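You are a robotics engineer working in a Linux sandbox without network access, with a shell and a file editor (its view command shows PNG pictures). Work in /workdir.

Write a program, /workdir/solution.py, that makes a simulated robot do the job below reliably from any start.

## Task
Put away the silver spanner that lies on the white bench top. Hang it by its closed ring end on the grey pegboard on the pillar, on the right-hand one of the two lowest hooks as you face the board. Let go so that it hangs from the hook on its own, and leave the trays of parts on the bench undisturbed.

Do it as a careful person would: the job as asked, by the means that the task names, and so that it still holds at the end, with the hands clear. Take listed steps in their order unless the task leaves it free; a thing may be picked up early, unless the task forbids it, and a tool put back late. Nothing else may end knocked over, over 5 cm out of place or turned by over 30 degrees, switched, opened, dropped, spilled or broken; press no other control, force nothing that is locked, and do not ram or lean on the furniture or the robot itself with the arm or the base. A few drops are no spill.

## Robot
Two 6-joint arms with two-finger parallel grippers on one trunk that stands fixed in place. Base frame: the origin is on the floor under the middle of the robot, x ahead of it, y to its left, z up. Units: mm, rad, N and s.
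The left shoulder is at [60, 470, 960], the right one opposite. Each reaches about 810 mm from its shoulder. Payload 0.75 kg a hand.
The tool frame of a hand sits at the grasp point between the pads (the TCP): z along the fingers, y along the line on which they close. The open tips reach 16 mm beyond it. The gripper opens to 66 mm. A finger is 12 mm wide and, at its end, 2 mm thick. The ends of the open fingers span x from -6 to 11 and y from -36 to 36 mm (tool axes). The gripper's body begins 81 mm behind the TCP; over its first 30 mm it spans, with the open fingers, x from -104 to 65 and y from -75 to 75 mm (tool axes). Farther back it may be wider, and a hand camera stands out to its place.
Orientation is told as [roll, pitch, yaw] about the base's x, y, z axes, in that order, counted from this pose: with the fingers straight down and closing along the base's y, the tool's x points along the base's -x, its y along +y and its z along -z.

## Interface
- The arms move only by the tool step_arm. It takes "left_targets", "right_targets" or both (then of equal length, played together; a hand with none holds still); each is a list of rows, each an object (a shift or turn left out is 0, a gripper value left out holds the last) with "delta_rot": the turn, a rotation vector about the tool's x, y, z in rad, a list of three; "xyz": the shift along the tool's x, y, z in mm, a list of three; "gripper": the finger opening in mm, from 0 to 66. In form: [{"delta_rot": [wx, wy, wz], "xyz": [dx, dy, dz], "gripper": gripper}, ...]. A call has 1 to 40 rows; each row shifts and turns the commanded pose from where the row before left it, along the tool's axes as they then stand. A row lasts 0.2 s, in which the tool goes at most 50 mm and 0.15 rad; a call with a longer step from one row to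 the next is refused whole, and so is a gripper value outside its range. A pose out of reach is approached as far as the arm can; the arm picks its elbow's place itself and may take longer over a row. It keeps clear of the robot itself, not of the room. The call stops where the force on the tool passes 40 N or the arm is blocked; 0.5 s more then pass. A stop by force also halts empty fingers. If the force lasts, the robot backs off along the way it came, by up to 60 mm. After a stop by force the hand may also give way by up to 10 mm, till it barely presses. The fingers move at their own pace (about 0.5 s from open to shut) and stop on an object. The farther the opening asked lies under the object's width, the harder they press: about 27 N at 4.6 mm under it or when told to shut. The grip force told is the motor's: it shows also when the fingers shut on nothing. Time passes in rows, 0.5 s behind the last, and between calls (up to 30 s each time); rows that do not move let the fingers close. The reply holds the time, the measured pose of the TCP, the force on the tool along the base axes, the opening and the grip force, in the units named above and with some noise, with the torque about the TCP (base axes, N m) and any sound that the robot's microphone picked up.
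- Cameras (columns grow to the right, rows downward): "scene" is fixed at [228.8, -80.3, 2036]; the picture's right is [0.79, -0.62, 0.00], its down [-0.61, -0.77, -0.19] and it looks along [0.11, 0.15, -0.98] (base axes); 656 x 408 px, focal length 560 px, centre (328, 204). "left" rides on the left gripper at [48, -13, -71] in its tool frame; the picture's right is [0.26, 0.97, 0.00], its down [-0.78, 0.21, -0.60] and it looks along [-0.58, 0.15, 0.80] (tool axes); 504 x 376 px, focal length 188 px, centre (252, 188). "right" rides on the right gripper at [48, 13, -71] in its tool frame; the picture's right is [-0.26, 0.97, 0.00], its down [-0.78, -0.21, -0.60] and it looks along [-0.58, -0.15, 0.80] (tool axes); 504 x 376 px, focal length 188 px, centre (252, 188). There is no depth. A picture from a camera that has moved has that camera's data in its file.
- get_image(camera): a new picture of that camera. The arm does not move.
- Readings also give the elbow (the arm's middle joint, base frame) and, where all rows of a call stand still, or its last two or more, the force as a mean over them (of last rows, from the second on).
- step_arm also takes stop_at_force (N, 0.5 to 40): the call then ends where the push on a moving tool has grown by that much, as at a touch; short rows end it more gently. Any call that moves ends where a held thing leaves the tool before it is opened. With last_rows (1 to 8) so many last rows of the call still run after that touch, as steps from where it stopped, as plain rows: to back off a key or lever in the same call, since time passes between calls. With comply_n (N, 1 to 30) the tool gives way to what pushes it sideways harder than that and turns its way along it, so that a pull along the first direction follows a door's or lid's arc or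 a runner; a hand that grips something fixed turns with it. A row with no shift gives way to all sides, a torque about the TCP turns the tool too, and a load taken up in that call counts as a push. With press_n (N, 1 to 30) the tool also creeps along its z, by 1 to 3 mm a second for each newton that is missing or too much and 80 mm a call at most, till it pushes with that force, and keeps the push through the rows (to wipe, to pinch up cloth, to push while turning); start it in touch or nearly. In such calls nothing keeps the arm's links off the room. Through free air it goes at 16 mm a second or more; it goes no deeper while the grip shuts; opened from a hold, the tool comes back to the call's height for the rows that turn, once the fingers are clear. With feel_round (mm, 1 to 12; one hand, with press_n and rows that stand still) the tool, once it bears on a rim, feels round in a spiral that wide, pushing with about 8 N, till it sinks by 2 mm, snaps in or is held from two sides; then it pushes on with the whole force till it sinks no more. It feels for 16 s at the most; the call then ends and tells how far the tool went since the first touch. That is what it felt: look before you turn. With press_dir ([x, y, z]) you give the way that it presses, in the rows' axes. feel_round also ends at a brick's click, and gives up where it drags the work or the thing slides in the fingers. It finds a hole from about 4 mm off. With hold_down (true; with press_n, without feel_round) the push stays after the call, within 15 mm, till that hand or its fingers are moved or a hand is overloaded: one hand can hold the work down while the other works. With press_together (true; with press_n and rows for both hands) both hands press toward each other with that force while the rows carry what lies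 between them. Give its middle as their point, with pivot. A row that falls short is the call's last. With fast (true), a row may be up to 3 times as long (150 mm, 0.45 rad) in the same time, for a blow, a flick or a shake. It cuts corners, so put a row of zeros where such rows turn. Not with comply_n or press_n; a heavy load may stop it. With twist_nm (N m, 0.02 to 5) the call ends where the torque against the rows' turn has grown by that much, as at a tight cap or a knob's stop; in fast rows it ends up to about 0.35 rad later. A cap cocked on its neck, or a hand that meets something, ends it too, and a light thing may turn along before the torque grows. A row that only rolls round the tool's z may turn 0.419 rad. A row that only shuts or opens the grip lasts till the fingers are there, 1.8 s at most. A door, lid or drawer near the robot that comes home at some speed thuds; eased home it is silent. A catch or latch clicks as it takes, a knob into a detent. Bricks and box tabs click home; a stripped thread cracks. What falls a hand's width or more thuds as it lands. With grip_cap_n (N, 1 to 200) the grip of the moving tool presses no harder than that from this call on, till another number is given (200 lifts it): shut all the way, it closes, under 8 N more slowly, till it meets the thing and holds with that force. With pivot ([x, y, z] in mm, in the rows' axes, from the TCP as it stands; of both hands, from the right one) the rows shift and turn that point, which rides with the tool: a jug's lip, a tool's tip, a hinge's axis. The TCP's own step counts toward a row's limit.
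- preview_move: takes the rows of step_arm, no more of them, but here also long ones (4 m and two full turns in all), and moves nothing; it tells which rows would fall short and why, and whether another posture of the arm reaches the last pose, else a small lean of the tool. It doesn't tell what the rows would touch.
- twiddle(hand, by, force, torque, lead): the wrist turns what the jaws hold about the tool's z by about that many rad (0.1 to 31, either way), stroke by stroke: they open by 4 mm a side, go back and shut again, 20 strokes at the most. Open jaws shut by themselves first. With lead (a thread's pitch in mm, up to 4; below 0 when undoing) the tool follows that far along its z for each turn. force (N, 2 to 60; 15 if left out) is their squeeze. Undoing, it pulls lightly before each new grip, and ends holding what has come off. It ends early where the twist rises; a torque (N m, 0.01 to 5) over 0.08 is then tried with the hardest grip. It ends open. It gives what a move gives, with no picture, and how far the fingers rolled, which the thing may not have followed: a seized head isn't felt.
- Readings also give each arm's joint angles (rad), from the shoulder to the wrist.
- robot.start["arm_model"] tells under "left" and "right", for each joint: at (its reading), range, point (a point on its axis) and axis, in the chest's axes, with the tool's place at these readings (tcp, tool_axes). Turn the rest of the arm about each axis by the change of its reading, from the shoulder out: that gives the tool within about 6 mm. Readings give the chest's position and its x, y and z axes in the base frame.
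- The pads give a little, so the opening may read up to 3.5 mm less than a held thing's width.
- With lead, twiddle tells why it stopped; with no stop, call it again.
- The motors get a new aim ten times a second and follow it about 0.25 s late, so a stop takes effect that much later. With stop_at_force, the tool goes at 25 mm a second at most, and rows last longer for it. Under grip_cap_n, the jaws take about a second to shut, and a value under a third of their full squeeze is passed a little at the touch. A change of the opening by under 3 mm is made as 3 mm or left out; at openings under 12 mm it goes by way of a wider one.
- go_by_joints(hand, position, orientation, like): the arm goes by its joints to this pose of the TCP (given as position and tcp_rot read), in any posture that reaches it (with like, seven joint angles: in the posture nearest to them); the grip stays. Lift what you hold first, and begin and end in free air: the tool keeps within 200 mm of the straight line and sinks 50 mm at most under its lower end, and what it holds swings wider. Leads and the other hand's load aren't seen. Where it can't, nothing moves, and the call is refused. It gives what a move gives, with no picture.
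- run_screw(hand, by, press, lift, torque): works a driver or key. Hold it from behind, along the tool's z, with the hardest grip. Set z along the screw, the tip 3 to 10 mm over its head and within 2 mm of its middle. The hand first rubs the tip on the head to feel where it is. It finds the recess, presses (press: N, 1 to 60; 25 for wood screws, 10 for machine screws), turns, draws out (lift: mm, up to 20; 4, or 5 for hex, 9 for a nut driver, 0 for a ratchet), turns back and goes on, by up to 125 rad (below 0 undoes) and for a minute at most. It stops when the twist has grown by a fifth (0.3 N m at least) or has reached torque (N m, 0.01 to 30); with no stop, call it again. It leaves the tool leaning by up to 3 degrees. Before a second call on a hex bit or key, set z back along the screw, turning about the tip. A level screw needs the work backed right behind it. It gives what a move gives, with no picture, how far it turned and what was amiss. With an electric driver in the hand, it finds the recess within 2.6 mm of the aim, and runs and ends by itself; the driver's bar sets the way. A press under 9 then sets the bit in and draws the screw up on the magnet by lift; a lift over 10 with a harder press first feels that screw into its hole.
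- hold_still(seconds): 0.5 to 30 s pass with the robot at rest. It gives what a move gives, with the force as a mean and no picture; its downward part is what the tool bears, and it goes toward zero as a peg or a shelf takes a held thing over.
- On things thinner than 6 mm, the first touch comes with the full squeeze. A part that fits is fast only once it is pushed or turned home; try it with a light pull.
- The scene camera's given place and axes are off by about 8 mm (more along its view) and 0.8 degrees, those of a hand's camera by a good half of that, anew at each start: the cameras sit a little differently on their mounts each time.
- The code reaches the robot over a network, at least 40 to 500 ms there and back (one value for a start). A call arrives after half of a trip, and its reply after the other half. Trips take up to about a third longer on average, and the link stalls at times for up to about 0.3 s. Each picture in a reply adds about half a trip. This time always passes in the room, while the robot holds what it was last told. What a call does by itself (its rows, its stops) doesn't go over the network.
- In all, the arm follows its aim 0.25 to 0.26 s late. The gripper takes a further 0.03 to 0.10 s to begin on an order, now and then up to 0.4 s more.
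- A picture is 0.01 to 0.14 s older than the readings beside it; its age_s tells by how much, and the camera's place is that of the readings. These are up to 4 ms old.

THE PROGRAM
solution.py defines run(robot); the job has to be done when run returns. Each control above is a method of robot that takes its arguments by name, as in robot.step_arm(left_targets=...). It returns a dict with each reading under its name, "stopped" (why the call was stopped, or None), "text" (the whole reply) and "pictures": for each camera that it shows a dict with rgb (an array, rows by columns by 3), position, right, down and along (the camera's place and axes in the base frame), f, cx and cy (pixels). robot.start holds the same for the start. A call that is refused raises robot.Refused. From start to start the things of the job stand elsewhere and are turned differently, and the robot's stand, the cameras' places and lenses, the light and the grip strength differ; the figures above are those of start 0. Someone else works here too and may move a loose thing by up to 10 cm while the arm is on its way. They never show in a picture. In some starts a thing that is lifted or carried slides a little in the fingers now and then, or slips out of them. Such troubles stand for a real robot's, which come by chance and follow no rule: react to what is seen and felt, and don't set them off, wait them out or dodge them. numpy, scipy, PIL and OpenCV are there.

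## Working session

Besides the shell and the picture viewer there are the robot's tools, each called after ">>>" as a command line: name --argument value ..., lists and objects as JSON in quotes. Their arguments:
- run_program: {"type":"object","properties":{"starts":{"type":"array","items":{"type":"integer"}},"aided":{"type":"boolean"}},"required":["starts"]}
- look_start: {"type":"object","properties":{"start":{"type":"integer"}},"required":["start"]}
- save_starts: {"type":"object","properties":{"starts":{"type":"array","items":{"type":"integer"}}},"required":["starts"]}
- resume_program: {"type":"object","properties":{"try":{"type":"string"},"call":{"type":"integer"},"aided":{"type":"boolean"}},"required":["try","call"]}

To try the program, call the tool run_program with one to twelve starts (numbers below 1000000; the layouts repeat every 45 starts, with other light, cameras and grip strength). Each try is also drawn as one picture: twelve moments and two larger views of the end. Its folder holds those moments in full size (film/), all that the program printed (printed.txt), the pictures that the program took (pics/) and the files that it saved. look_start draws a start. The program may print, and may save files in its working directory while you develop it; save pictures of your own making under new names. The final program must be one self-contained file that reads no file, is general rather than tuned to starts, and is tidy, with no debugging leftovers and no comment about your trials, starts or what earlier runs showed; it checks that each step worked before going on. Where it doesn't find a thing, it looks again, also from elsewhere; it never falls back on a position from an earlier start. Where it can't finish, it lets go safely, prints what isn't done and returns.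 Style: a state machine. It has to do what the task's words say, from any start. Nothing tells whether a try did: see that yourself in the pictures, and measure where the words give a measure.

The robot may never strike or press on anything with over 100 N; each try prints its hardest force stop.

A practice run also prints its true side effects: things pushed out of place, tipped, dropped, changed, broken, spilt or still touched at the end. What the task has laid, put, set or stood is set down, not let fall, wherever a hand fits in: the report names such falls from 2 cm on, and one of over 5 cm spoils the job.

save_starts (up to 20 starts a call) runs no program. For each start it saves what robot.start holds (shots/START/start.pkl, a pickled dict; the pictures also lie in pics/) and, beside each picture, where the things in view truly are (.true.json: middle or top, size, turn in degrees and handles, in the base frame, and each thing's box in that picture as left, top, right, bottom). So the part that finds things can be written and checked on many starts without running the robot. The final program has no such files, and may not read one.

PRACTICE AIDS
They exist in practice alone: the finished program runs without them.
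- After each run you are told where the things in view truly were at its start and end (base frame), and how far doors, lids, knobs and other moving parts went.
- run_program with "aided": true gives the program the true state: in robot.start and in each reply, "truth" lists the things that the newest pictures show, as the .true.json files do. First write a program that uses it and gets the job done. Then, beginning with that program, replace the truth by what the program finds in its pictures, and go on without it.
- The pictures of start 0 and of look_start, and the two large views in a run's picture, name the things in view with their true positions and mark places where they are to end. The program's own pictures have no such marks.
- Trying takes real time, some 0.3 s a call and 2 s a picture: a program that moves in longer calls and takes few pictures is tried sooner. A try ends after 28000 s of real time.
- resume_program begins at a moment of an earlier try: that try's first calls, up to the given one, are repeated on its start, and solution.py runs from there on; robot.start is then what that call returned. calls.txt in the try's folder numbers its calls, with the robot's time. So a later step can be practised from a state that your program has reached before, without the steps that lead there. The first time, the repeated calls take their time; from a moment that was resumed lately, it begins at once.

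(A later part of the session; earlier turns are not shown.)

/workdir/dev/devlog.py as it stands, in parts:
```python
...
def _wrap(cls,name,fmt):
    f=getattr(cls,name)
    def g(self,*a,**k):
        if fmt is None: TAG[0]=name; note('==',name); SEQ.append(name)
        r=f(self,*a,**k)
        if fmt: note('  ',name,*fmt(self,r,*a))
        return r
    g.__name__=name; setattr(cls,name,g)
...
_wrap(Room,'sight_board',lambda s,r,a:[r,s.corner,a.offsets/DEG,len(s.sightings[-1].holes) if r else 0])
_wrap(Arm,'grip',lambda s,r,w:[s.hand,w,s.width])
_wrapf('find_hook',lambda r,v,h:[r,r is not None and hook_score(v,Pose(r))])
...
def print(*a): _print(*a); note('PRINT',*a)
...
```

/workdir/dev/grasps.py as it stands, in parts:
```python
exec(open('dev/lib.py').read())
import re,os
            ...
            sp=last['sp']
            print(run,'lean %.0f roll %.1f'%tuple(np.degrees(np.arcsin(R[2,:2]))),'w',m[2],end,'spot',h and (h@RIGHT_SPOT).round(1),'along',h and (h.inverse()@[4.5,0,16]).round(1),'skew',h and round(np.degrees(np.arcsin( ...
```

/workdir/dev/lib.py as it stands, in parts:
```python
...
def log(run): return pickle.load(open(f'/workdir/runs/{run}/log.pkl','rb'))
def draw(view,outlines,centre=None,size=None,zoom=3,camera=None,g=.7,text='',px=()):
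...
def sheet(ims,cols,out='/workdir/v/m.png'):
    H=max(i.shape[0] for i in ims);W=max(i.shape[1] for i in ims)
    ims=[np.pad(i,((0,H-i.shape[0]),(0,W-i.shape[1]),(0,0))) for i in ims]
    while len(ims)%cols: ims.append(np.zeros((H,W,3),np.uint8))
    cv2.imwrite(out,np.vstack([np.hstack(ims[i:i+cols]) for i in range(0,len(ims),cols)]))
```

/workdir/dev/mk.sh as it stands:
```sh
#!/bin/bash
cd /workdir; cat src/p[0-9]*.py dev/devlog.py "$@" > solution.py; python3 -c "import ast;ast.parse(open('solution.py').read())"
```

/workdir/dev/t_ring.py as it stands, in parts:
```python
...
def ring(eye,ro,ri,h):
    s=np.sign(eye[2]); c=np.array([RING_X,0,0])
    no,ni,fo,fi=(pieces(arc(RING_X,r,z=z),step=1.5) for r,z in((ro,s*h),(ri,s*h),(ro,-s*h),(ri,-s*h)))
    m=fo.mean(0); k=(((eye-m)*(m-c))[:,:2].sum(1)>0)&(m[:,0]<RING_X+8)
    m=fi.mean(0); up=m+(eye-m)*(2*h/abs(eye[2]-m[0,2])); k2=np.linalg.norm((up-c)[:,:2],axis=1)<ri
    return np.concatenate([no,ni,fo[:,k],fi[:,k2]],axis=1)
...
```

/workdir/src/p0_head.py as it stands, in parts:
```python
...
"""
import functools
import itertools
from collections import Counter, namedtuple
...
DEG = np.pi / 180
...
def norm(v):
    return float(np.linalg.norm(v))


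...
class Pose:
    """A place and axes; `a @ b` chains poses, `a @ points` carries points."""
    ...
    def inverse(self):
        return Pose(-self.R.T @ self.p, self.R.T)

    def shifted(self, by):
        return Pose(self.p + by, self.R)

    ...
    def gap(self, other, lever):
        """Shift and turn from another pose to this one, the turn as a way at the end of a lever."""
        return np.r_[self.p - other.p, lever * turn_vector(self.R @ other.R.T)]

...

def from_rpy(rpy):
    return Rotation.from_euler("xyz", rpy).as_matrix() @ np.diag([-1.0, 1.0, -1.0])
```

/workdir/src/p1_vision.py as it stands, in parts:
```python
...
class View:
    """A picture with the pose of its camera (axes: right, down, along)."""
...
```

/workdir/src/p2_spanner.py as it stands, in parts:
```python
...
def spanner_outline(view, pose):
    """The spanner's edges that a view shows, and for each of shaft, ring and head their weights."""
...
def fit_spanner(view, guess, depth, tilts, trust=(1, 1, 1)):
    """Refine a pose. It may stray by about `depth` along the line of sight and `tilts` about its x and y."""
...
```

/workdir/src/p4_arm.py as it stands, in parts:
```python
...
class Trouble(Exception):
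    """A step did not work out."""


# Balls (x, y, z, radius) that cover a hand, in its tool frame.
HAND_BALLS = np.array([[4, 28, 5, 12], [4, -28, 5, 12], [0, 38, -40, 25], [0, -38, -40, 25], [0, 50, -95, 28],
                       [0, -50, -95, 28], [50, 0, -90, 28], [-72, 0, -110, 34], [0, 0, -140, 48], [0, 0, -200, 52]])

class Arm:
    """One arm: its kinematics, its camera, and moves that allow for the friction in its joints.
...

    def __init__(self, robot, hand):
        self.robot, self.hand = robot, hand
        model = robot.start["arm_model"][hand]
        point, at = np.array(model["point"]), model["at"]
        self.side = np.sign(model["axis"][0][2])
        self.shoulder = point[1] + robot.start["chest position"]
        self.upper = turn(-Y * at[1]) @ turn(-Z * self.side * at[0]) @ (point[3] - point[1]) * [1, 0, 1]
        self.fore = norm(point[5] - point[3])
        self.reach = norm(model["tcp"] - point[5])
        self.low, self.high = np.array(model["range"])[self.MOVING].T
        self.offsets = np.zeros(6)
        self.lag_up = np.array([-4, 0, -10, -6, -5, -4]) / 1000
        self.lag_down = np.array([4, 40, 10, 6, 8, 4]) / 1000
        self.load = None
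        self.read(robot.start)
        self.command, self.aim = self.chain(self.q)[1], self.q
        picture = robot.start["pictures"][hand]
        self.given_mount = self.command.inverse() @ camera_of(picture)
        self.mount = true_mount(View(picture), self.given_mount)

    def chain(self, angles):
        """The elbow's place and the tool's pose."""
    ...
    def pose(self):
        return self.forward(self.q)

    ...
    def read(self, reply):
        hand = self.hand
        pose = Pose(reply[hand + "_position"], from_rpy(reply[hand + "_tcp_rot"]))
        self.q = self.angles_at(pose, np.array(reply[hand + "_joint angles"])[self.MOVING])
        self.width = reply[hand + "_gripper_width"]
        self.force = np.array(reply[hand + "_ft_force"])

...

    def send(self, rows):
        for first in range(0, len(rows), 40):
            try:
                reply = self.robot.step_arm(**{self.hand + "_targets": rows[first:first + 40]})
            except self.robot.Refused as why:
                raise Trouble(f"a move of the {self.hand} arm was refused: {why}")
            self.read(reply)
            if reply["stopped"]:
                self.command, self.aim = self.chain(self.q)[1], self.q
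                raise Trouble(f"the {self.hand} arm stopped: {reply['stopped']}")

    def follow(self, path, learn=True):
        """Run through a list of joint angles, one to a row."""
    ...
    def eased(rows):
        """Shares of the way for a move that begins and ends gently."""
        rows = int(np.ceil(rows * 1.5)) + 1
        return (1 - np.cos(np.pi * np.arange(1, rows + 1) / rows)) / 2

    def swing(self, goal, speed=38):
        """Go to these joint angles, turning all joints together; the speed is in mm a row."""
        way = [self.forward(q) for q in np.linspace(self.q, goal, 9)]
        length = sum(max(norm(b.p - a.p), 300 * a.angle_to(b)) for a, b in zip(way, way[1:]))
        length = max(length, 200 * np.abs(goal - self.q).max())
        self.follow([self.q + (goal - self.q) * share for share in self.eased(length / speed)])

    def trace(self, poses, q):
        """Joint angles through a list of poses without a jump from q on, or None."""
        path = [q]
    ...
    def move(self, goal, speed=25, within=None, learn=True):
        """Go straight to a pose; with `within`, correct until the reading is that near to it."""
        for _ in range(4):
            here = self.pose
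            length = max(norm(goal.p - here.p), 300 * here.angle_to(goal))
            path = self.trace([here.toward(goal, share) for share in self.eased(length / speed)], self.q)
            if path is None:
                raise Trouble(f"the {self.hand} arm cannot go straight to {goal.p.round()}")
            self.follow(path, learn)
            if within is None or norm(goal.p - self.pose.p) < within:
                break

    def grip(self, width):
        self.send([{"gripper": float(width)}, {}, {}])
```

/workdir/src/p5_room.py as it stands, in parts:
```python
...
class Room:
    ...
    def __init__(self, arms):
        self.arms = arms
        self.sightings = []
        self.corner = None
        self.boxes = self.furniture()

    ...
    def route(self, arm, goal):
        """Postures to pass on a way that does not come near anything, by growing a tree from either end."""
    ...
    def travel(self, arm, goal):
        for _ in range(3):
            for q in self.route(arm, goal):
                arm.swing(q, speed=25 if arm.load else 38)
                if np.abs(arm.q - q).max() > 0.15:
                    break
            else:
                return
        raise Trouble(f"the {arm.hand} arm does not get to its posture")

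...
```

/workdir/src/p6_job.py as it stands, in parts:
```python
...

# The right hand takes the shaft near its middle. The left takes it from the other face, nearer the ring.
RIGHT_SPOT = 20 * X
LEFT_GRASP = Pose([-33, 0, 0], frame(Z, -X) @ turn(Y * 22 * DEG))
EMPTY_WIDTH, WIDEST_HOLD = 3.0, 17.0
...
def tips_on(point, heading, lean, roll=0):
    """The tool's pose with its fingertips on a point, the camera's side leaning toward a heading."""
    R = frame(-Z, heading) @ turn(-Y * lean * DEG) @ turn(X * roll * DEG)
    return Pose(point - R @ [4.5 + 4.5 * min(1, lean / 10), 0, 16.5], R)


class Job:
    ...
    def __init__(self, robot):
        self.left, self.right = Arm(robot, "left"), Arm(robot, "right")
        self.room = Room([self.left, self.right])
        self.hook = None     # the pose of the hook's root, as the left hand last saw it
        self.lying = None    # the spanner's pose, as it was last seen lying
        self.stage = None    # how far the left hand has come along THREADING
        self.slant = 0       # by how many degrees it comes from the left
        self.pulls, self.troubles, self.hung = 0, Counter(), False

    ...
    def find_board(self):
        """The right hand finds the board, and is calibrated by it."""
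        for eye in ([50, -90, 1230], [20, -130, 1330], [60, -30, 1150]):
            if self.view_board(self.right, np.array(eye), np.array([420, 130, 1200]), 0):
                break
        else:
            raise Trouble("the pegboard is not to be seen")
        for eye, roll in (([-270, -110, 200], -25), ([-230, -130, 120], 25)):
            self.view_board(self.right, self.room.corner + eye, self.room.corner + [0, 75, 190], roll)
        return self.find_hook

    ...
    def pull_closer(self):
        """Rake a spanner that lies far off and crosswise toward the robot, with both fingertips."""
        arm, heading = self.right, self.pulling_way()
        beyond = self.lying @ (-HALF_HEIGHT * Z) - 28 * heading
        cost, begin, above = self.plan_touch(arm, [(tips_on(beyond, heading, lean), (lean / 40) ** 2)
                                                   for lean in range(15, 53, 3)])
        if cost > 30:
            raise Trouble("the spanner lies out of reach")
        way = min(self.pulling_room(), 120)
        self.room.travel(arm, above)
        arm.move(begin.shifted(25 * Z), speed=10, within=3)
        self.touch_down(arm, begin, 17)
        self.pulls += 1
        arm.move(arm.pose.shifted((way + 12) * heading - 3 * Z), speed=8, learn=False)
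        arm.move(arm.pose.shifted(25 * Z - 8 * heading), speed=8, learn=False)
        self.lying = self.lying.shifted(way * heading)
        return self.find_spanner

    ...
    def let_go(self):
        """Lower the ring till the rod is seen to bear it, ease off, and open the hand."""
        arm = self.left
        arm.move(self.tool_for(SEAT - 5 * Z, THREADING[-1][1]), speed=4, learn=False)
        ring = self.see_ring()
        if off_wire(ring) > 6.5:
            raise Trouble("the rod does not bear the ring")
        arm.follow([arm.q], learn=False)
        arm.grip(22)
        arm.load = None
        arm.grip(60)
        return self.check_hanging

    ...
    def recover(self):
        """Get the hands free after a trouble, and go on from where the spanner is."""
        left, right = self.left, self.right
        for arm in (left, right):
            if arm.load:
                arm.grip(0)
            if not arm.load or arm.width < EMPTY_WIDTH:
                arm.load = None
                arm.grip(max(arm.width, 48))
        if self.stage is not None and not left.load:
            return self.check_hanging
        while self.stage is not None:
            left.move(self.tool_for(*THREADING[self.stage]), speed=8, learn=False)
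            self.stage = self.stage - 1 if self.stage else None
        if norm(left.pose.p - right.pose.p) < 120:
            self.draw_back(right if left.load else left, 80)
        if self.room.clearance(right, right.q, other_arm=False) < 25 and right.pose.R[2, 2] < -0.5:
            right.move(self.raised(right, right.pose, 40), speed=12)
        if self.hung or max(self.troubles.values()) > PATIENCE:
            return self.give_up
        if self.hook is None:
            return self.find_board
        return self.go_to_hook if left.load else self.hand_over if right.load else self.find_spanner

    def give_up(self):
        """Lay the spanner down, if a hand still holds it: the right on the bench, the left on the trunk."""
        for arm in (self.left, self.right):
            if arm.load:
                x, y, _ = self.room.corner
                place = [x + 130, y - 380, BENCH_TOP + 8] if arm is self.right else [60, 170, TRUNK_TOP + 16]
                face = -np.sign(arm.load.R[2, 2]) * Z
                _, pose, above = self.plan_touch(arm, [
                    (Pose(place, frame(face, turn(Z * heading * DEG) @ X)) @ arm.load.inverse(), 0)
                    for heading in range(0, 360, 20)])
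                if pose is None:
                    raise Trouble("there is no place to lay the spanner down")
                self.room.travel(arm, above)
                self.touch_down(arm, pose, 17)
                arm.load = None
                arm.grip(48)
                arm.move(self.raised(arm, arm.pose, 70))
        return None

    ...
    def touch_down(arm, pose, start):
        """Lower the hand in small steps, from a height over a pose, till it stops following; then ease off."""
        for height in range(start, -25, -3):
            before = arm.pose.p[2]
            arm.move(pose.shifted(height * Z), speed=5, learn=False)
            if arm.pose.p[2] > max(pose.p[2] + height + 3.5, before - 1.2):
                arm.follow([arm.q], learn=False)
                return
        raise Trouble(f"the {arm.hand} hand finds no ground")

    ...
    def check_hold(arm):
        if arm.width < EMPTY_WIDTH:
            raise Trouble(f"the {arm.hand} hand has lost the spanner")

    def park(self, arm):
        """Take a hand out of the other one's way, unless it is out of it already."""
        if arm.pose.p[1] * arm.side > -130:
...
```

>>> resume_program --try "014_start5" --call 54 --aided true

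```text
start 5: the program ran to its end; ended at 157 s after 13 calls; force stops 0; side effects: none; picture: runs/024_start5/film.png
truly, at the start (base frame, mm): spanner middle [655.0, -222.0, 804.0], turned 85.0 degrees; bottom right pegboard hook top [379.0, 141.0, 1227.0], turned -90.0 degrees
truly, at the end (base frame, mm): spanner middle [539.0, -216.0, 804.0], turned 80.0 degrees; bottom right pegboard hook top [379.0, 141.0, 1227.0], turned -90.0 degrees; unlocked pin housing middle [760.0, -203.0, 815.0], turned -94.0 degrees; unlocked pin housing middle [761.0, -297.0, 815.0], turned -87.0 degrees; parts tray middle [790.0, -250.0, 808.0], turned -90.0 degrees; unlocked pin housing middle [820.0, -203.0, 815.0], turned -90.0 degrees; unlocked pin housing middle [821.0, -298.0, 815.0], turned -94.0 degrees; unpressed network jack middle [790.0, -443.0, 813.0], turned -94.0 degrees; parts tray middle [790.0, -490.0, 808.0], turned -90.0 degrees; unpressed network jack middle [791.0, -537.0, 813.0], turned -87.0 degrees; machine fan switch middle [632.0, -10.0, 1255.0], turned to -0.0 degrees (shut 0.0, open 90.0)
truly, parts that move: machine fan switch turns from 0 (shut) to 90 (open) degrees: -0 at the start, -0 to -0 on the way, -0 at the end
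lean [-17.4   1.9] begin: z 822.6 w 47.5 gf 0.1 Fz 3.6 -72.3/1
[543.3, -211.3, 822.9]
pressed: z 822.7 w 46.1 gf 0.1 Fz 11.9 -71.7/1
shut: z 822.2 w 13.3 gf 4.4 Fz 3.8 -70.9/1
lifted: z 847.3 w 0.0 gf 2.1 Fz 0.4 -98.4/1
157:0.0:-98.2/1
```

```bash
cd /workdir && (cat src/p0_head.py; cat <<'E'
def run(robot):
    s=robot.start
    def pr(r): print(r['t'],r['right_position'],r['right_tcp_rot'],r['right_joint angles'],r['right_gripper_width'],r['stopped'],[k+str(r[k]) for k in r if 'reach' in k or 'note' in k])
    pr(s)
    r=robot.go_by_joints(hand='right',position=s['right_position'],orientation=s['right_tcp_rot'],like=s['right_joint angles']); pr(r); print(r['text'][-400:])
    pr(robot.hold_still(seconds=3))
    r=robot.go_by_joints(hand='right',position=[s['right_position'][0],s['right_position'][1],s['right_position'][2]+60],orientation=s['right_tcp_rot'],like=s['right_joint angles']); pr(r)
    pr(robot.step_arm(right_targets=[{},{}]))
    r=robot.go_by_joints(hand='right',position=[170,0,1166],orientation=[-1.5,-.4,0.1],like=[1.2,-.1,0,2,-.1,-.6,-1.4]); pr(r)
E
) > solution.py
```

```text
(no output)
```

>>> resume_program --try "014_start29" --call 106 --aided true

```text
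start 29: the program crashed; ended at 251 s after 5 calls; force stops 0; side effects: spanner is still touched; picture: runs/025_start29/film.png
truly, at the start (base frame, mm): spanner middle [691.0, -314.0, 804.0], turned 68.0 degrees; bottom right pegboard hook top [429.0, 141.0, 1227.0], turned -90.0 degrees
truly, at the end (base frame, mm): spanner middle [353.0, -3.0, 952.0], turned 126.0 degrees; bottom right pegboard hook top [429.0, 141.0, 1227.0], turned -90.0 degrees; machine fan switch middle [682.0, -10.0, 1255.0], turned to -0.0 degrees (shut 0.0, open 90.0)
truly, parts that move: machine fan switch turns from 0 (shut) to 90 (open) degrees: -0 at the start, -0 to -0 on the way, -0 at the end
243.9 [337.4, 7.5, 939.4] [-0.866, -0.428, 2.271] [1.047, 0.298, 0.0, 1.883, -0.346, 0.021, -0.682] 13.3 None ["right hand out of reach, approached as far as the arm canrow 24 (row 24: the arm can't take that pose from this posture; short by 11.0 mm and 0.035 rad)"]
244.9 [337.0, 6.9, 935.8] [-0.861, -0.424, 2.271] [1.047, 0.304, 0.0, 1.885, -0.368, 0.019, -0.661] 13.3 None []

right_position: [337.0, 6.9, 935.8]
right_tcp_rot: [-0.861, -0.424, 2.271]
right_ft_force: [-0.8, 2.1, 3.6]
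right_ft_torque: [0.08, -0.04, 0.06]
right_gripper_width: 13.3
right_grip_force: 33.0
right_joint angles: [1.047, 0.304, 0.0, 1.885, -0.368, 0.019, -0.661]
right_elbow: [133.2, -343.1, 1228.2]
chest position: [0.2, -0.2, 960.0]
chest axes: [[1.0, 0.0, 0.0], [0.0, 1.0, 0.0], [0.0, 0.0, 1.0]]
248.5 [336.6, 6.4, 934.2] [-0.857, -0.422, 2.269] [1.047, 0.305, 0.0, 1.888, -0.368, 0.019, -0.661] 13.3 None []
249.6 [334.8, 5.4, 969.4] [-0.81, -0.401, 2.255] [1.051, 0.243, 0.0, 1.817, -0.042, 0.199, -0.993] 13.3 None []
250.6 [334.8, 5.3, 970.1] [-0.808, -0.403, 2.252] [1.051, 0.241, 0.0, 1.815, -0.044, 0.204, -0.99] 13.3 None []
Traceback (most recent call last):
  File "solution.py", line 95, in run
    r=robot.go_by_joints(hand='right',position=[170,0,1166],orientation=[-1.5,-.4,0.1],like=[1.2,-.1,0,2,-.1,-.6,-1.4]); pr(r)
Refused: it found no way there; nothing moved
```

```bash
cd /workdir && awk '/== pick_up/{n++} n==2' runs/014_start29/log.txt | cut -c1-200 | head -24;  awk '/== pick_up/{n++} n==3' runs/014_start29/log.txt | cut -c1-200 | head -22; awk '/== pick_up/{n++} n==2' runs/014_start5/log.txt | cut -c1-200 | sed -n 10,24p
```

```text
[103] == pick_up
[103]    plan_touch 1.32 [ 0.31  0.64  1.25  0.29  1.05 -1.01]
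[107]    grip right 48 48.0
[115]   mv r 38 [ 576. -256.  889.] err [0.7 0.7 3.2] [ 0.2 -0.2 -0.2] q [ 0.31  0.63  1.25  0.29  1.05 -1.  ] lag [-2.  0. -6. -4.  9.  6.] F [-9. -3.  2.] w 48.0
[115] look 9 right pick_up [589.0, -269.0, 804.0] 71.0 1
[115]    follow_lying [ 591.5 -273.1  815.8] 72 [0.53 0.62 0.   0.47]
[118]   mv r 8 [ 599. -252.  852.] err [ 1.5 -0.8  0.1] [-0.  -0.1 -0.2] q [ 0.3   0.77  1.13  0.3   1.04 -1.03] lag [ 2.  3. -2. -8.  9.  9.] F [-23.  -6.  -0.] w 48.0
[118] look 10 right pick_up [589.0, -269.0, 804.0] 71.0 1
[118]    follow_lying [ 590.  -274.9  817.4] 71 [0.55 0.6  0.   0.51]
[120]   mv r 5 [ 598. -253.  840.] err [ 0.6 -0.1  3.1] [ 0.2 -0.3  0.2] q [ 0.3   0.77  1.17  0.3   1.   -1.04] lag [ 0. -1. -9. -5. 12.  3.] F [6. 3. 5.] w 48.0
[121]   mv r 3 [ 598. -253.  837.] err [ 0.7 -0.3  3.1] [ 0.2 -0.2  0.1] q [ 0.3   0.78  1.17  0.31  0.99 -1.04] lag [-1. -1. -9. -2. 12. -0.] F [4. 2. 5.] w 48.0
[122]   mv r 3 [ 598. -253.  834.] err [ 0.6 -2.5  0.9] [-0.5 -0.3  0.3] q [ 0.3   0.78  1.17  0.3   0.99 -1.04] lag [-4. -0. -7. -5.  9.  1.] F [-8. -2.  1.] w 48.0
[124]   mv r 3 [ 598. -253.  831.] err [ 0.7 -1.2  1.5] [-0.1 -0.1  0.1] q [ 0.3   0.79  1.17  0.3   0.98 -1.04] lag [ -4.   1.  -8. -10.  12.   2.] F [-2. -2.  4.] w 48.0
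[126]   mv r 3 [ 598. -253.  828.] err [ 1.3 -0.2  3.9] [ 0.1 -0.4 -0.1] q [ 0.3   0.79  1.17  0.31  0.97 -1.04] lag [ -3.  -3. -10.  -8.  10.   5.] F [2. 0. 3.] w 48.0
[126]   mv r 1 [ 599. -254.  832.] err [-0.7  0.4 -0.9] [ 0.1  0.1 -0.1] q [ 0.3   0.79  1.18  0.31  0.97 -1.04] lag [-2.  3. -4. -5.  6.  5.] F [11.  3.  3.] w 48.0
[126] look 11 right pick_up [589.0, -269.0, 804.0] 71.0 1
[126]    follow_lying [ 588.2 -277.3  817.4] 71 [0.63 0.76 0.   0.54]
[128]    grip right 0 0.0
[128] PRINT Trouble in pick_up: the right hand shut to 0 mm, not on the shaft.
[128] == recover
[129]    grip left 65.9 65.9
[131]    grip right 48 47.6
[133]   mv r 7 [ 581. -260.  871.] err [ 1.  -0.2 -0.2] [-0.5 -0.2  0.3] q [ 0.3   0.67  1.25  0.29  1.01 -1.03] lag [  4.  41. -16.  -6.   7.   5.] F [22.  7. -4.] w 47.6
[133] == find_spanner
[143] == pick_up
[143]    plan_touch 1.32 [ 0.31  0.64  1.25  0.29  1.06 -1.02]
[147]    grip right 48 47.6
[155]   mv r 38 [ 575. -255.  890.] err [-3.   0.4 -1.8] [-0.2  0.5 -0.1] q [ 0.31  0.63  1.26  0.29  1.06 -1.02] lag [ 0.  1. -6. -7. 12. 14.] F [-9. -4.  2.] w 47.6
[155] look 13 right pick_up [589.0, -268.0, 804.0] 73.0 1
[155]    follow_lying [ 589.6 -273.2  817.4] 73 [0.53 0.63 0.   0.44]
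[158]   mv r 8 [ 597. -252.  854.] err [-0.1  0.5 -0.6] [-0.  -0.1  0.2] q [ 0.3   0.76  1.15  0.3   1.04 -1.05] lag [ 3.  1.  2. -7.  9. 10.] F [-20.  -6.   1.] w 47.6
[158] look 14 right pick_up [589.0, -268.0, 804.0] 73.0 1
[158]    follow_lying [ 588.4 -275.2  818.3] 72 [0.55 0.62 0.   0.51]
[160]   mv r 6 [ 596. -254.  841.] err [2.2 1.6 3.1] [-0.1 -0.6  0.2] q [ 0.3   0.77  1.16  0.3   1.01 -1.06] lag [  6.   1. -16. -12.  10.  11.] F [4. 2. 5.] w 47.6
[161]   mv r 3 [ 596. -254.  838.] err [ 1.8 -0.1  1.8] [-0.2 -0.5  0.2] q [ 0.3   0.78  1.17  0.3   1.   -1.07] lag [  3.  -0. -11. -12.   8.   8.] F [6. 3. 4.] w 47.6
[163]   mv r 3 [ 596. -254.  835.] err [ 0.9 -0.1 -0.1] [-0.2 -0.1  0.1] q [ 0.3   0.79  1.17  0.31  0.99 -1.07] lag [  3.   4. -12. -12.  12.   8.] F [-9. -1.  3.] w 47.6
[164]   mv r 2 [ 596. -254.  832.] err [0.9 0.1 2.6] [-0.  -0.   0.3] q [ 0.3   0.79  1.17  0.31  1.   -1.07] lag [  2.   4. -15.  -8.  19.   7.] F [-5. -2.  4.] w 47.6
[165]   mv r 3 [ 596. -254.  829.] err [2.1 0.5 3.1] [ 0.  -0.4  0.3] q [ 0.3   0.79  1.17  0.31  0.98 -1.07] lag [  2.   0. -15.  -8.  13.   4.] F [6. 2. 5.] w 47.6
[167]   mv r 3 [ 596. -254.  826.] err [1.6 0.9 2.8] [ 0.3 -0.3 -0. ] q [ 0.3   0.79  1.18  0.32  0.97 -1.07] lag [  2.  -0. -12.  -4.  11.   4.] F [6. 1. 4.] w 47.6
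[168]   mv r 3 [ 596. -254.  823.] err [2.3 0.3 3.1] [ 0.2 -0.6 -0.1] q [ 0.3   0.8   1.18  0.32  0.96 -1.08] lag [ 1. -3. -8. -5.  4.  9.] F [4. 2. 6.] w 47.6
[169]   mv r 3 [ 596. -254.  820.] err [2.9 0.1 5. ] [ 0.2 -0.7 -0.2] q [ 0.3   0.8   1.18  0.32  0.96 -1.08] lag [ -0.  -5. -11.  -8.   7.  11.] F [14.  3. 10.] w 47.2
[170]   mv r 1 [ 598. -253.  825.] err [-0.3  0.1  0.3] [-0.1  0.2  0.1] q [ 0.3   0.8   1.18  0.31  0.96 -1.08] lag [  1.   2.  -9. -10.  15.  12.] F [-6. -4.  5.] w 47.6
[170] look 15 right pick_up [589.0, -268.0, 804.0] 73.0 1
[170]    follow_lying [ 587.  -279.3  817. ] 72 [0.58 0.76 0.   0.45]
[172]    grip right 0 13.3
[174]   mv r 6 [ 598. -253.  850.] err [ 0.  -0.6 -5. ] [-0.2  0.5 -0.3] q [ 0.3   0.78  1.15  0.3   1.02 -1.05] lag [ 1. 47. -2. -9. 10.  8.] F [-3. -1. -9.] w 13.3
[122]    follow_lying [ 554.7 -229.9  808.2] 83 [0.51 0.53 0.   0.5 ]
[125]   mv r 6 [ 558. -206.  830.] err [0.3 0.1 2.1] [-0.1  0.3 -0.1] q [ 0.42  0.77  1.16  0.3   1.07 -1.05] lag [  3.   4. -16.  -9.  14.  14.] F [2. 1. 6.] w 47.9
[126]   mv r 3 [ 558. -206.  827.] err [ 0.6 -0.   2.7] [-0.1  0.2 -0.1] q [ 0.42  0.77  1.16  0.3   1.07 -1.06] lag [  2.   3. -15. -11.  12.  13.] F [3. 2. 5.] w 47.9
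[128]   mv r 3 [ 558. -206.  824.] err [ 0.6 -0.3  2.5] [-0.1  0.1 -0. ] q [ 0.42  0.78  1.17  0.3   1.06 -1.06] lag [  2.   2. -13. -11.  11.  11.] F [3. 3. 5.] w 47.9
[129]   mv r 3 [ 558. -206.  821.] err [ 0.4 -0.7  2.8] [-0.1  0.1  0. ] q [ 0.42  0.78  1.17  0.3   1.05 -1.06] lag [  1.   1. -11. -10.  10.  10.] F [3. 2. 6.] w 47.9
[131]   mv r 3 [ 558. -206.  818.] err [ 0.4 -0.8  2.9] [-0.1  0.1 -0.1] q [ 0.42  0.78  1.18  0.3   1.04 -1.06] lag [ -0.   0. -10. -10.  10.  12.] F [3. 1. 6.] w 47.9
[132]   mv r 3 [ 558. -206.  815.] err [ 0.5 -0.7  2.2] [-0.2  0.1 -0.2] q [ 0.42  0.79  1.18  0.3   1.04 -1.06] lag [ -1.   2. -11. -12.  10.  15.] F [2. 1. 5.] w 47.9
[134]   mv r 3 [ 558. -206.  812.] err [ 0.7 -0.6  4.8] [-0.1  0.  -0.1] q [ 0.42  0.79  1.18  0.31  1.03 -1.06] lag [ -1.  -3. -11. -12.  12.  13.] F [-0. -2. 10.] w 47.5
[135]   mv r 1 [ 559. -206.  817.] err [ 0.  -0.1  0.1] [-0.   0.1  0. ] q [ 0.42  0.79  1.18  0.31  1.04 -1.06] lag [-2.  4. -7. -7.  3.  8.] F [-5. -2.  3.] w 47.5
[135] look 11 right pick_up [550.0, -210.0, 804.0] 82.0 1
[135]    follow_lying [ 555.2 -225.5  803.8] 82 [0.62 0.65 0.   0.6 ]
[137]    grip right 0 13.3
[139]   mv r 6 [ 558. -207.  842.] err [-1.9 -1.1 -7.5] [-0.4  0.8 -0.3] q [ 0.42  0.77  1.16  0.3   1.1  -1.05] lag [-2. 49. -0. -6.  1.  3.] F [ 0. -0. -9.] w 13.3
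[141]   mv r 7 [ 531. -221.  904.] err [ 20.2  11.3 -47.2] [ 0.4 -0.8  0.1] q [ 0.42  0.71  1.19  0.3   1.11 -1.05] lag [0. 0. 0. 0. 0. 0.] F [-6. -1. -2.] w 0.0
[141] PRINT Trouble in pick_up: the right arm stopped: stopped in row 3 (right hand): the held thing left the tool; the commanded pose is now the measured one.
```

```bash
cd /workdir && cat > dev/t13.py <<'E'
exec(open('dev/lib.py').read())
import re,os
ims=[]
for d in sorted(glob.glob('runs/01[34]*')):
    run=d[5:]
    if not os.path.exists(d+'/log.txt'): continue
    Lg=log(run)
    for i,e in enumerate(Lg[:-3]):
        if e['tag']=='find_spanner' and all(x['tag']=='pick_up' for x in Lg[i+1:i+4]):
            T=Pose(*Lg[i+3]['tool']); bench=min((T@np.array([[0,0,16.6],[9.3,0,16.6]]))[:,2])
            f0=Pose(*e['fits'][0][:2]); o=[]
            # the last view, refitted with the height held
            v=View(Lg[i+3]['pic'],Pose(*Lg[i+3]['cam'])); f=Pose(*Lg[i+3]['fits'][0][:2])
            ray=f.p-v.camera.p; g=Pose(v.camera.p+ray*(bench+4-v.camera.p[2])/ray[2],f.R)
            best=max((fit_spanner(v,g@Pose([x,0,0]),.3,(2*DEG,.5*DEG)) for x in (-12,-6,0,6,12)),key=lambda f:f.score)
            for k in range(4):
                f=Pose(*Lg[i+k]['fits'][0][:2]); o.append(str((best.pose.inverse()@f.p).round()))
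            print(run,'bench %.0f'%bench,*o,'along',(best.pose.inverse()@T@[4.5,0,16.5]).round(),'%.2f %.2f'%(best.score,Lg[i+3]['fits'][0][2]),'ring ahead',T.R[:,0]@f.R[:,0]<0)
            if len(ims)<8 and (not ims or last!=run): ims.append(draw(v,[best.pose@spanner_outline(v,best.pose)[0]],(250,170),(200,340),2)); last=run
sheet(ims,4)
E
python3 dev/t13.py
```

```text
013_start13 bench 805 [4. 1. 2.] [-0. -0.  4.] [ 2. -1. -1.] [-0. -0. -0.] along [26. -1. -2.] 0.58 0.58 ring ahead True
013_start16 bench 802 [ 1. -3.  0.] [ 2. -1. -1.] [ 1. -1.  1.] [ 0.  0. -0.] along [28. -2. -3.] 0.63 0.63 ring ahead True
013_start2 bench 799 [-2.  4.  1.] [-7.  4.  9.] [-5.  1.  5.] [-3.  1.  4.] along [15. -2. -3.] 0.56 0.57 ring ahead True
014_start10 bench 796 [-2. -1.  1.] [-0. -1.  1.] [ 0. -1.  1.] [ 0. -0.  1.] along [19. -3. -4.] 0.53 0.54 ring ahead False
014_start18 bench 795 [-2.  2. -1.] [0. 2. 0.] [0. 1. 0.] [-0. -0. -0.] along [18.  4. -4.] 0.60 0.60 ring ahead False
014_start19 bench 800 [ 7. -1. -3.] [10. -1. -2.] [ 6. -3. -2.] [ 5. -3. -3.] along [31. -3. -3.] 0.53 0.48 ring ahead True
014_start26 bench 801 [-1.  3. -1.] [ 1. -1.  1.] [-0. -0.  1.] [-2.  0.  1.] along [20. -2. -5.] 0.55 0.55 ring ahead True
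014_start29 bench 812 [ 8. -1. -0.] [ 2. -1.  1.] [-0.  0.  3.] [-3.  1.  3.] along [25. -1. -0.] 0.64 0.63 ring ahead True
014_start29 bench 807 [ 9. -1.  2.] [1. 0. 3.] [-2.  1.  4.] [-6.  1.  3.] along [25. -2. -6.] 0.62 0.58 ring ahead True
014_start29 bench 805 [ 6. -2.  3.] [-5.  2.  7.] [-4.  1.  5.] [-1.  0.  1.] along [20.  1. -5.] 0.65 0.65 ring ahead True
014_start4 bench 798 [0. 1. 2.] [1. 1. 0.] [1. 0. 1.] [ 0. -0.  1.] along [18.  1. -3.] 0.62 0.62 ring ahead False
014_start5 bench 799 [ 3. -5.  4.] [-3.  0.  7.] [-5.  0.  5.] [-1.  0.  1.] along [18. -0. -3.] 0.62 0.62 ring ahead True
014_start5 bench 798 [16. -6.  0.] [ 7. -5. -1.] [ 3. -1.  1.] [-6.  2.  2.] along [26. -1. -4.] 0.57 0.58 ring ahead True
014_start5 bench 798 [ 8. -7.  1.] [-1.  1.  6.] [-4.  0.  6.] [-9.  1.  4.] along [20.  2. -4.] 0.58 0.52 ring ahead True
014_start5 bench 799 [ 0. -6.  4.] [-6. -0.  7.] [-8.  1.  8.] [-5.  0.  2.] along [16.  1. -1.] 0.63 0.62 ring ahead True
014_start5 bench 799 [ 3. -3.  0.] [-2. -0.  5.] [-0. -0.  1.] [-1.  0.  1.] along [24. -1. -3.] 0.59 0.60 ring ahead True
```

View /workdir/v/m.png

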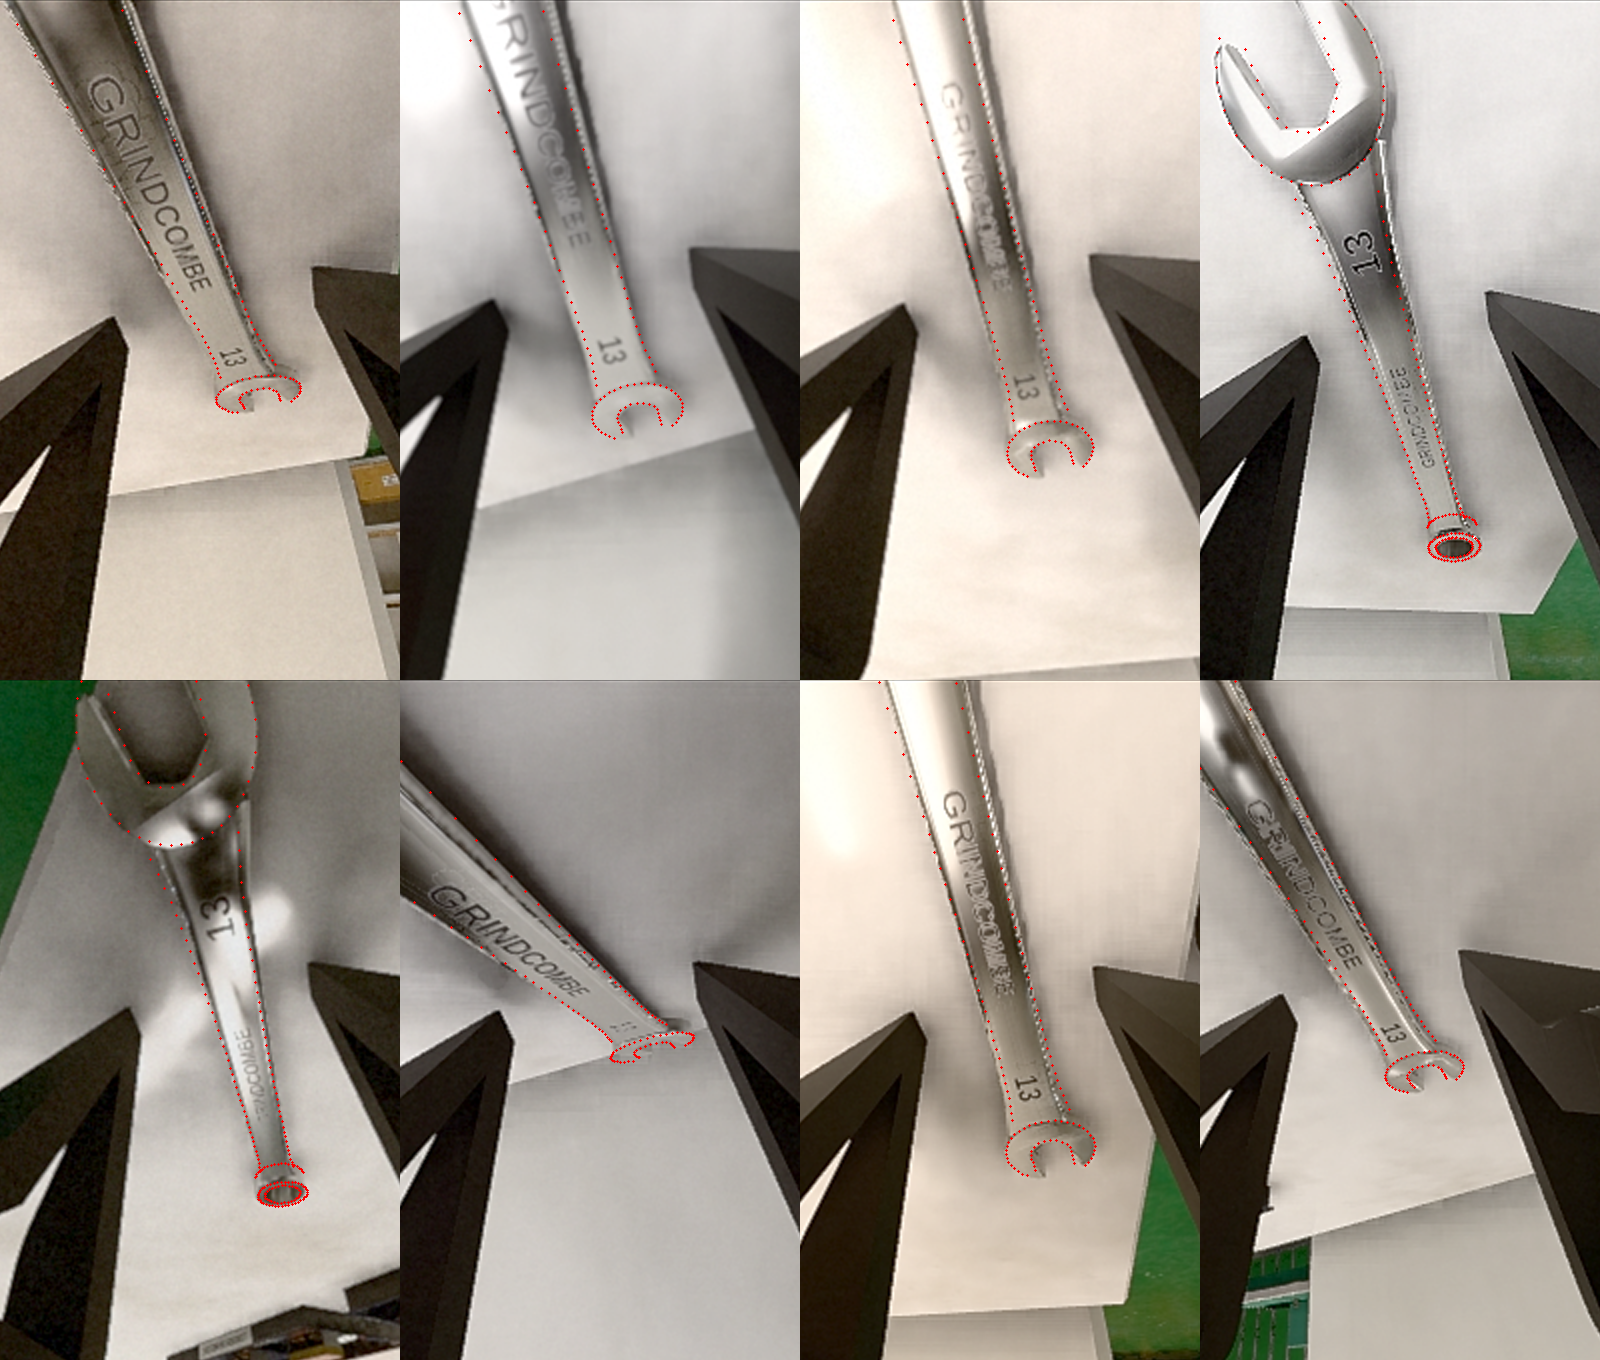

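```bash
cd /workdir && python3 - <<'E'
def sub(p,*pairs):
    s=open(p).read()
    for a,b in pairs:
        assert s.count(a)==1,(p,a,s.count(a)); s=s.replace(a,b)
    open(p,'w').write(s)
sub('src/p0_head.py',('''def from_rpy(rpy):
    return Rotation.from_euler("xyz", rpy).as_matrix() @ np.diag([-1.0, 1.0, -1.0])
''','''FINGERS_DOWN = np.diag([-1.0, 1.0, -1.0])


def from_rpy(rpy):
    return Rotation.from_euler("xyz", rpy).as_matrix() @ FINGERS_DOWN


def to_rpy(R):
    return Rotation.from_matrix(R @ FINGERS_DOWN).as_euler("xyz")
'''))
sub('src/p4_arm.py',('''    """A step did not work out."""
''','''    """A step did not work out."""


class FellShort(Trouble):
    """An arm did not follow its rows to their end."""
'''),
('''    def __init__(self, robot, hand):
        self.robot, self.hand = robot, hand
''','''    def __init__(self, robot, hand, squeeze):
        self.robot, self.hand, self.squeeze = robot, hand, squeeze
'''),
('''    def send(self, rows):
        for first in range(0, len(rows), 40):
            try:
                reply = self.robot.step_arm(**{self.hand + "_targets": rows[first:first + 40]})
            except self.robot.Refused as why:
                raise Trouble(f"a move of the {self.hand} arm was refused: {why}")
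            self.read(reply)
            if reply["stopped"]:
                self.command, self.aim = self.chain(self.q)[1], self.q
                raise Trouble(f"the {self.hand} arm stopped: {reply['stopped']}")
''','''    def settle(self):
        """Make the present pose the commanded one, from which the next rows count."""
        self.command, self.aim = self.chain(self.q)[1], self.q
        with contextlib.suppress(self.robot.Refused):
            self.read(self.robot.go_by_joints(hand=self.hand, position=self.command.p.tolist(),
                                              orientation=to_rpy(self.command.R).tolist(),
                                              like=np.insert(self.q, 2, 0).tolist()))

    def send(self, rows, **options):
        for first in range(0, len(rows), 40):
            try:
                reply = self.robot.step_arm(**{self.hand + "_targets": rows[first:first + 40]}, **options)
            except self.robot.Refused as why:
                self.settle()
                raise Trouble(f"a move of the {self.hand} arm was refused: {why}")
            self.read(reply)
            if reply["stopped"]:
                self.settle()
                raise Trouble(f"the {self.hand} arm was {reply['stopped']}")
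            if f"{self.hand} hand out of reach" in reply["text"]:
                break
        else:
            if norm(self.chain(self.q)[1].gap(self.command, 300)) < 65:
                return
        self.settle()
        raise FellShort(f"the {self.hand} arm fell short of its aim")
'''),
('''        self.send([{"gripper": float(width)}, {}, {}])''','''        self.send([{"gripper": float(width)}, {}, {}], grip_cap_n=self.squeeze)'''))
sub('src/p0_head.py',('import functools\n','import contextlib\n'))
sub('src/p5_room.py',('''        for _ in range(3):
            for q in self.route(arm, goal):
                arm.swing(q, speed=25 if arm.load else 38)
                if np.abs(arm.q - q).max() > 0.15:
                    break
            else:
                return
''','''        for _ in range(4):
            with contextlib.suppress(FellShort):
                for q in self.route(arm, goal):
                    arm.swing(q, speed=25 if arm.load else 38)
                return
'''))
sub('src/p4_arm.py',('''        self.follow([self.q + (goal - self.q) * share for share in self.eased(length / speed)])
''','''        self.follow([self.q + (goal - self.q) * share for share in self.eased(length / speed)])
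        if np.abs(self.q - goal).max() > 0.15:
            raise FellShort(f"the {self.hand} arm came to another posture")
'''))
sub('src/p6_job.py',('''# The right hand takes the shaft near its middle. The left takes it from the other face, nearer the ring.
RIGHT_SPOT = 20 * X
''','''# The right hand takes the shaft at its balance, and gently, since a hard pinch would squeeze it out of the
# fingertips. The left takes it from the other face, nearer the ring and deep between its pads.
RIGHT_SPOT = 7 * X
GENTLE, FULL = 10, 200    # squeezes, in N
'''),
('Arm(robot, "left"), Arm(robot, "right")','Arm(robot, "left", FULL), Arm(robot, "right", GENTLE)'),
('''    return Pose(point - R @ [4.5 + 4.5 * min(1, lean / 10), 0, 16.5], R)''','''    return Pose(point - R @ [4.5, 0, 16.5] + 4.5 * np.sin(lean * DEG) * Z, R)'''),
('- 28 * heading','- 32 * heading'),
('''        """The right hand finds the board, and is calibrated by it."""
''','''        """The right hand finds the board, and is calibrated by it."""
        self.left.settle()
        self.right.settle()
'''),
('''        self.pulls += 1
''','''        self.pulls += 1
        arm.ease_off()
'''),
('''        arm.follow([arm.q], learn=False)
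        arm.grip(22)''','''        arm.ease_off()
        arm.grip(22)'''),
('''                self.touch_down(arm, pose, 17)
''','''                self.touch_down(arm, pose, 17)
                arm.ease_off()
'''),
('''            if not arm.load or arm.width < EMPTY_WIDTH:
                arm.load = None
                arm.grip(max(arm.width, 48))
''','''            if arm.width < EMPTY_WIDTH:
                arm.load = None
            if not arm.load and arm.width < 45:
                arm.grip(48)
'''),
('''        """Lower the hand in small steps, from a height over a pose, till it stops following; then ease off."""
        for height in range(start, -25, -3):
            before = arm.pose.p[2]
            arm.move(pose.shifted(height * Z), speed=5, learn=False)
            if arm.pose.p[2] > max(pose.p[2] + height + 3.5, before - 1.2):
                arm.follow([arm.q], learn=False)
                return
''','''        """Lower the hand in small steps, from a height over a pose, till it stops following and presses lightly."""
        reached = [np.inf, np.inf]
        for height in range(start, -34, -3):
            arm.move(pose.shifted(height * Z), speed=5, learn=False)
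            reached.append(arm.pose.p[2] - pose.p[2])
            if reached[-1] > max(height + 6.5, reached[-3] - 2.5):
                return
'''))
sub('src/p4_arm.py',('''    def grip(self''','''    def ease_off(self):
        """Stop pressing on what the hand touches."""
        self.follow([self.q], learn=False)

    def grip(self'''))
sub('dev/devlog.py',("_wrap(Arm,'grip'","_wrap(Arm,'settle',lambda s,r:[s.hand,s.q])\n_wrap(Arm,'grip'"))
E
dev/mk.sh; python3 dev/t6.py 0
```

```text
Traceback (most recent call last):
  File "/workdir/dev/t6.py", line 22, in <module>
    J.find_board(); J.park(R)
    ~~~~~~~~~~~~^^
  File "/workdir/src/p6_job.py", line 62, in find_board
    self.left.settle()
    ~~~~~~~~~~~~~~~~^^
  File "/workdir/src/p4_arm.py", line 130, in settle
    self.read(self.robot.go_by_joints(hand=self.hand, position=self.command.p.tolist(),
              ^^^^^^^^^^^^^^^^^^^^^^^
AttributeError: 'Rb' object has no attribute 'go_by_joints'
```

>>> run_program --starts '[5,18,29,8]' --aided true

```text
start 5: the program ran to its end; ended at 256 s after 108 calls; force stops 0; side effects: none; picture: runs/026_start5/film.png
truly, at the start (base frame, mm): spanner middle [655.0, -222.0, 804.0], turned 85.0 degrees; bottom right pegboard hook top [379.0, 141.0, 1227.0], turned -90.0 degrees
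truly, at the end (base frame, mm): spanner middle [383.0, 142.0, 1144.0], turned 168.0 degrees; bottom right pegboard hook top [379.0, 141.0, 1227.0], turned -90.0 degrees; machine fan switch middle [632.0, -10.0, 1255.0], turned to -0.0 degrees (shut 0.0, open 90.0)
truly, parts that move: machine fan switch turns from 0 (shut) to 90 (open) degrees: -0 at the start, -0 to -0 on the way, -0 at the end
The spanner hangs on the hook.
find_boar find_hook find_span pick_up pull_clos find_span pick_up hand_over go_to_hoo thread let_go check_han t=256

start 18: the program ran to its end; ended at 745 s after 281 calls; force stops 0; side effects: spanner on the floor; picture: runs/026_start18/film.png
truly, at the start (base frame, mm): spanner middle [584.0, -78.0, 804.0], turned 142.0 degrees; bottom right pegboard hook top [379.0, 191.0, 1227.0], turned -90.0 degrees
truly, at the end (base frame, mm): spanner middle [394.0, 125.0, 4.0], turned 64.0 degrees; bottom right pegboard hook top [379.0, 191.0, 1227.0], turned -90.0 degrees; machine fan switch middle [632.0, 40.0, 1255.0], turned to -0.0 degrees (shut 0.0, open 90.0)
truly, parts that move: machine fan switch turns from 0 (shut) to 90 (open) degrees: -0 at the start, -0 to -0 on the way, -0 at the end; aisle fan switch turns from 0 (shut) to 90 (open) degrees: 0 at the start, 0 to 0 on the way, 0 at the end; air press left button slides from 0 (shut) to 4 (open) mm: -0 at the start, -0 to -0 on the way, -0 at the end; arbor press ram slides from 0 (shut) to 86 (open) mm: -0 at the start, -0 to -0 on the way, -0 at the end
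Trouble in thread: the ring has caught on the hook.
Trouble in thread: the spanner is not to be seen in the left hand.
Trouble in go_to_hook: the left hand has lost the spanner.
Trouble in find_spanner: the spanner is not to be seen.
Trouble in find_spanner: the spanner is not to be seen.
Trouble in find_spanner: the spanner is not to be seen.
Trouble in find_spanner: the spanner is not to be seen.
Trouble in find_spanner: the spanner is not to be seen.
Trouble in find_spanner: the spanner is not to be seen.
Trouble in find_spanner: the spanner is not to be seen.
Not done: the spanner is not seen to hang on the hook.
find_boar find_hook find_span pick_up pull_clos find_span pick_up hand_over go_to_hoo thread recover go_to_hoo thread recover go_to_hoo recover find_span recover find_span recover find_span recover find_span recover find_span recover find_span recover find_span recover give_up t=744

start 29: the program ran to its end; ended at 384 s after 187 calls; force stops 0; side effects: none; picture: runs/026_start29/film.png
truly, at the start (base frame, mm): spanner middle [691.0, -314.0, 804.0], turned 68.0 degrees; bottom right pegboard hook top [429.0, 141.0, 1227.0], turned -90.0 degrees
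truly, at the end (base frame, mm): spanner middle [430.0, 142.0, 1145.0], turned 170.0 degrees; bottom right pegboard hook top [429.0, 141.0, 1227.0], turned -90.0 degrees; machine fan switch middle [682.0, -10.0, 1255.0], turned to -0.0 degrees (shut 0.0, open 90.0)
truly, parts that move: machine fan switch turns from 0 (shut) to 90 (open) degrees: -0 at the start, -0 to -0 on the way, -0 at the end
Trouble in pick_up: the right arm was stopped in row 7 (right hand): the held thing left the tool; the commanded pose is now the measured one.
Trouble in hand_over: the right arm was stopped in row 11 (right hand): the held thing left the tool; the commanded pose is now the measured one.
Trouble in thread: the ring has caught on the hook.
The spanner hangs on the hook.
find_boar find_hook find_span pick_up pull_clos find_span pick_up recover find_span pick_up hand_over recover find_span pick_up hand_over go_to_hoo thread recover go_to_hoo thread let_go check_han t=384

start 8: the program ran to its end; ended at 348 s after 140 calls; force stops 0; side effects: none; picture: runs/026_start8/film.png
truly, at the start (base frame, mm): spanner middle [614.0, -308.0, 804.0], turned 116.0 degrees; bottom right pegboard hook top [429.0, 41.0, 1227.0], turned -90.0 degrees
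truly, at the end (base frame, mm): spanner middle [433.0, 41.0, 1144.0], turned -179.0 degrees; bottom right pegboard hook top [429.0, 41.0, 1227.0], turned -90.0 degrees; machine fan switch middle [682.0, -110.0, 1255.0], turned to -0.0 degrees (shut 0.0, open 90.0)
truly, parts that move: machine fan switch turns from 0 (shut) to 90 (open) degrees: -0 at the start, -0 to -0 on the way, -0 at the end; aisle fan switch turns from 0 (shut) to 90 (open) degrees: 0 at the start, 0 to 0 on the way, 0 at the end
Trouble in pick_up: the spanner is no longer where it lay.
Trouble in pick_up: the right arm was stopped in row 7 (right hand): the held thing left the tool; the commanded pose is now the measured one.
Trouble in pick_up: the right arm was stopped in row 5 (right hand): the held thing left the tool; the commanded pose is now the measured one.
Trouble in hand_over: the spanner is not to be seen in the right hand.
The spanner hangs on the hook.
find_boar find_hook find_span pick_up recover find_span pick_up recover find_span pick_up recover find_span pick_up hand_over recover hand_over go_to_hoo thread let_go check_han t=348
```

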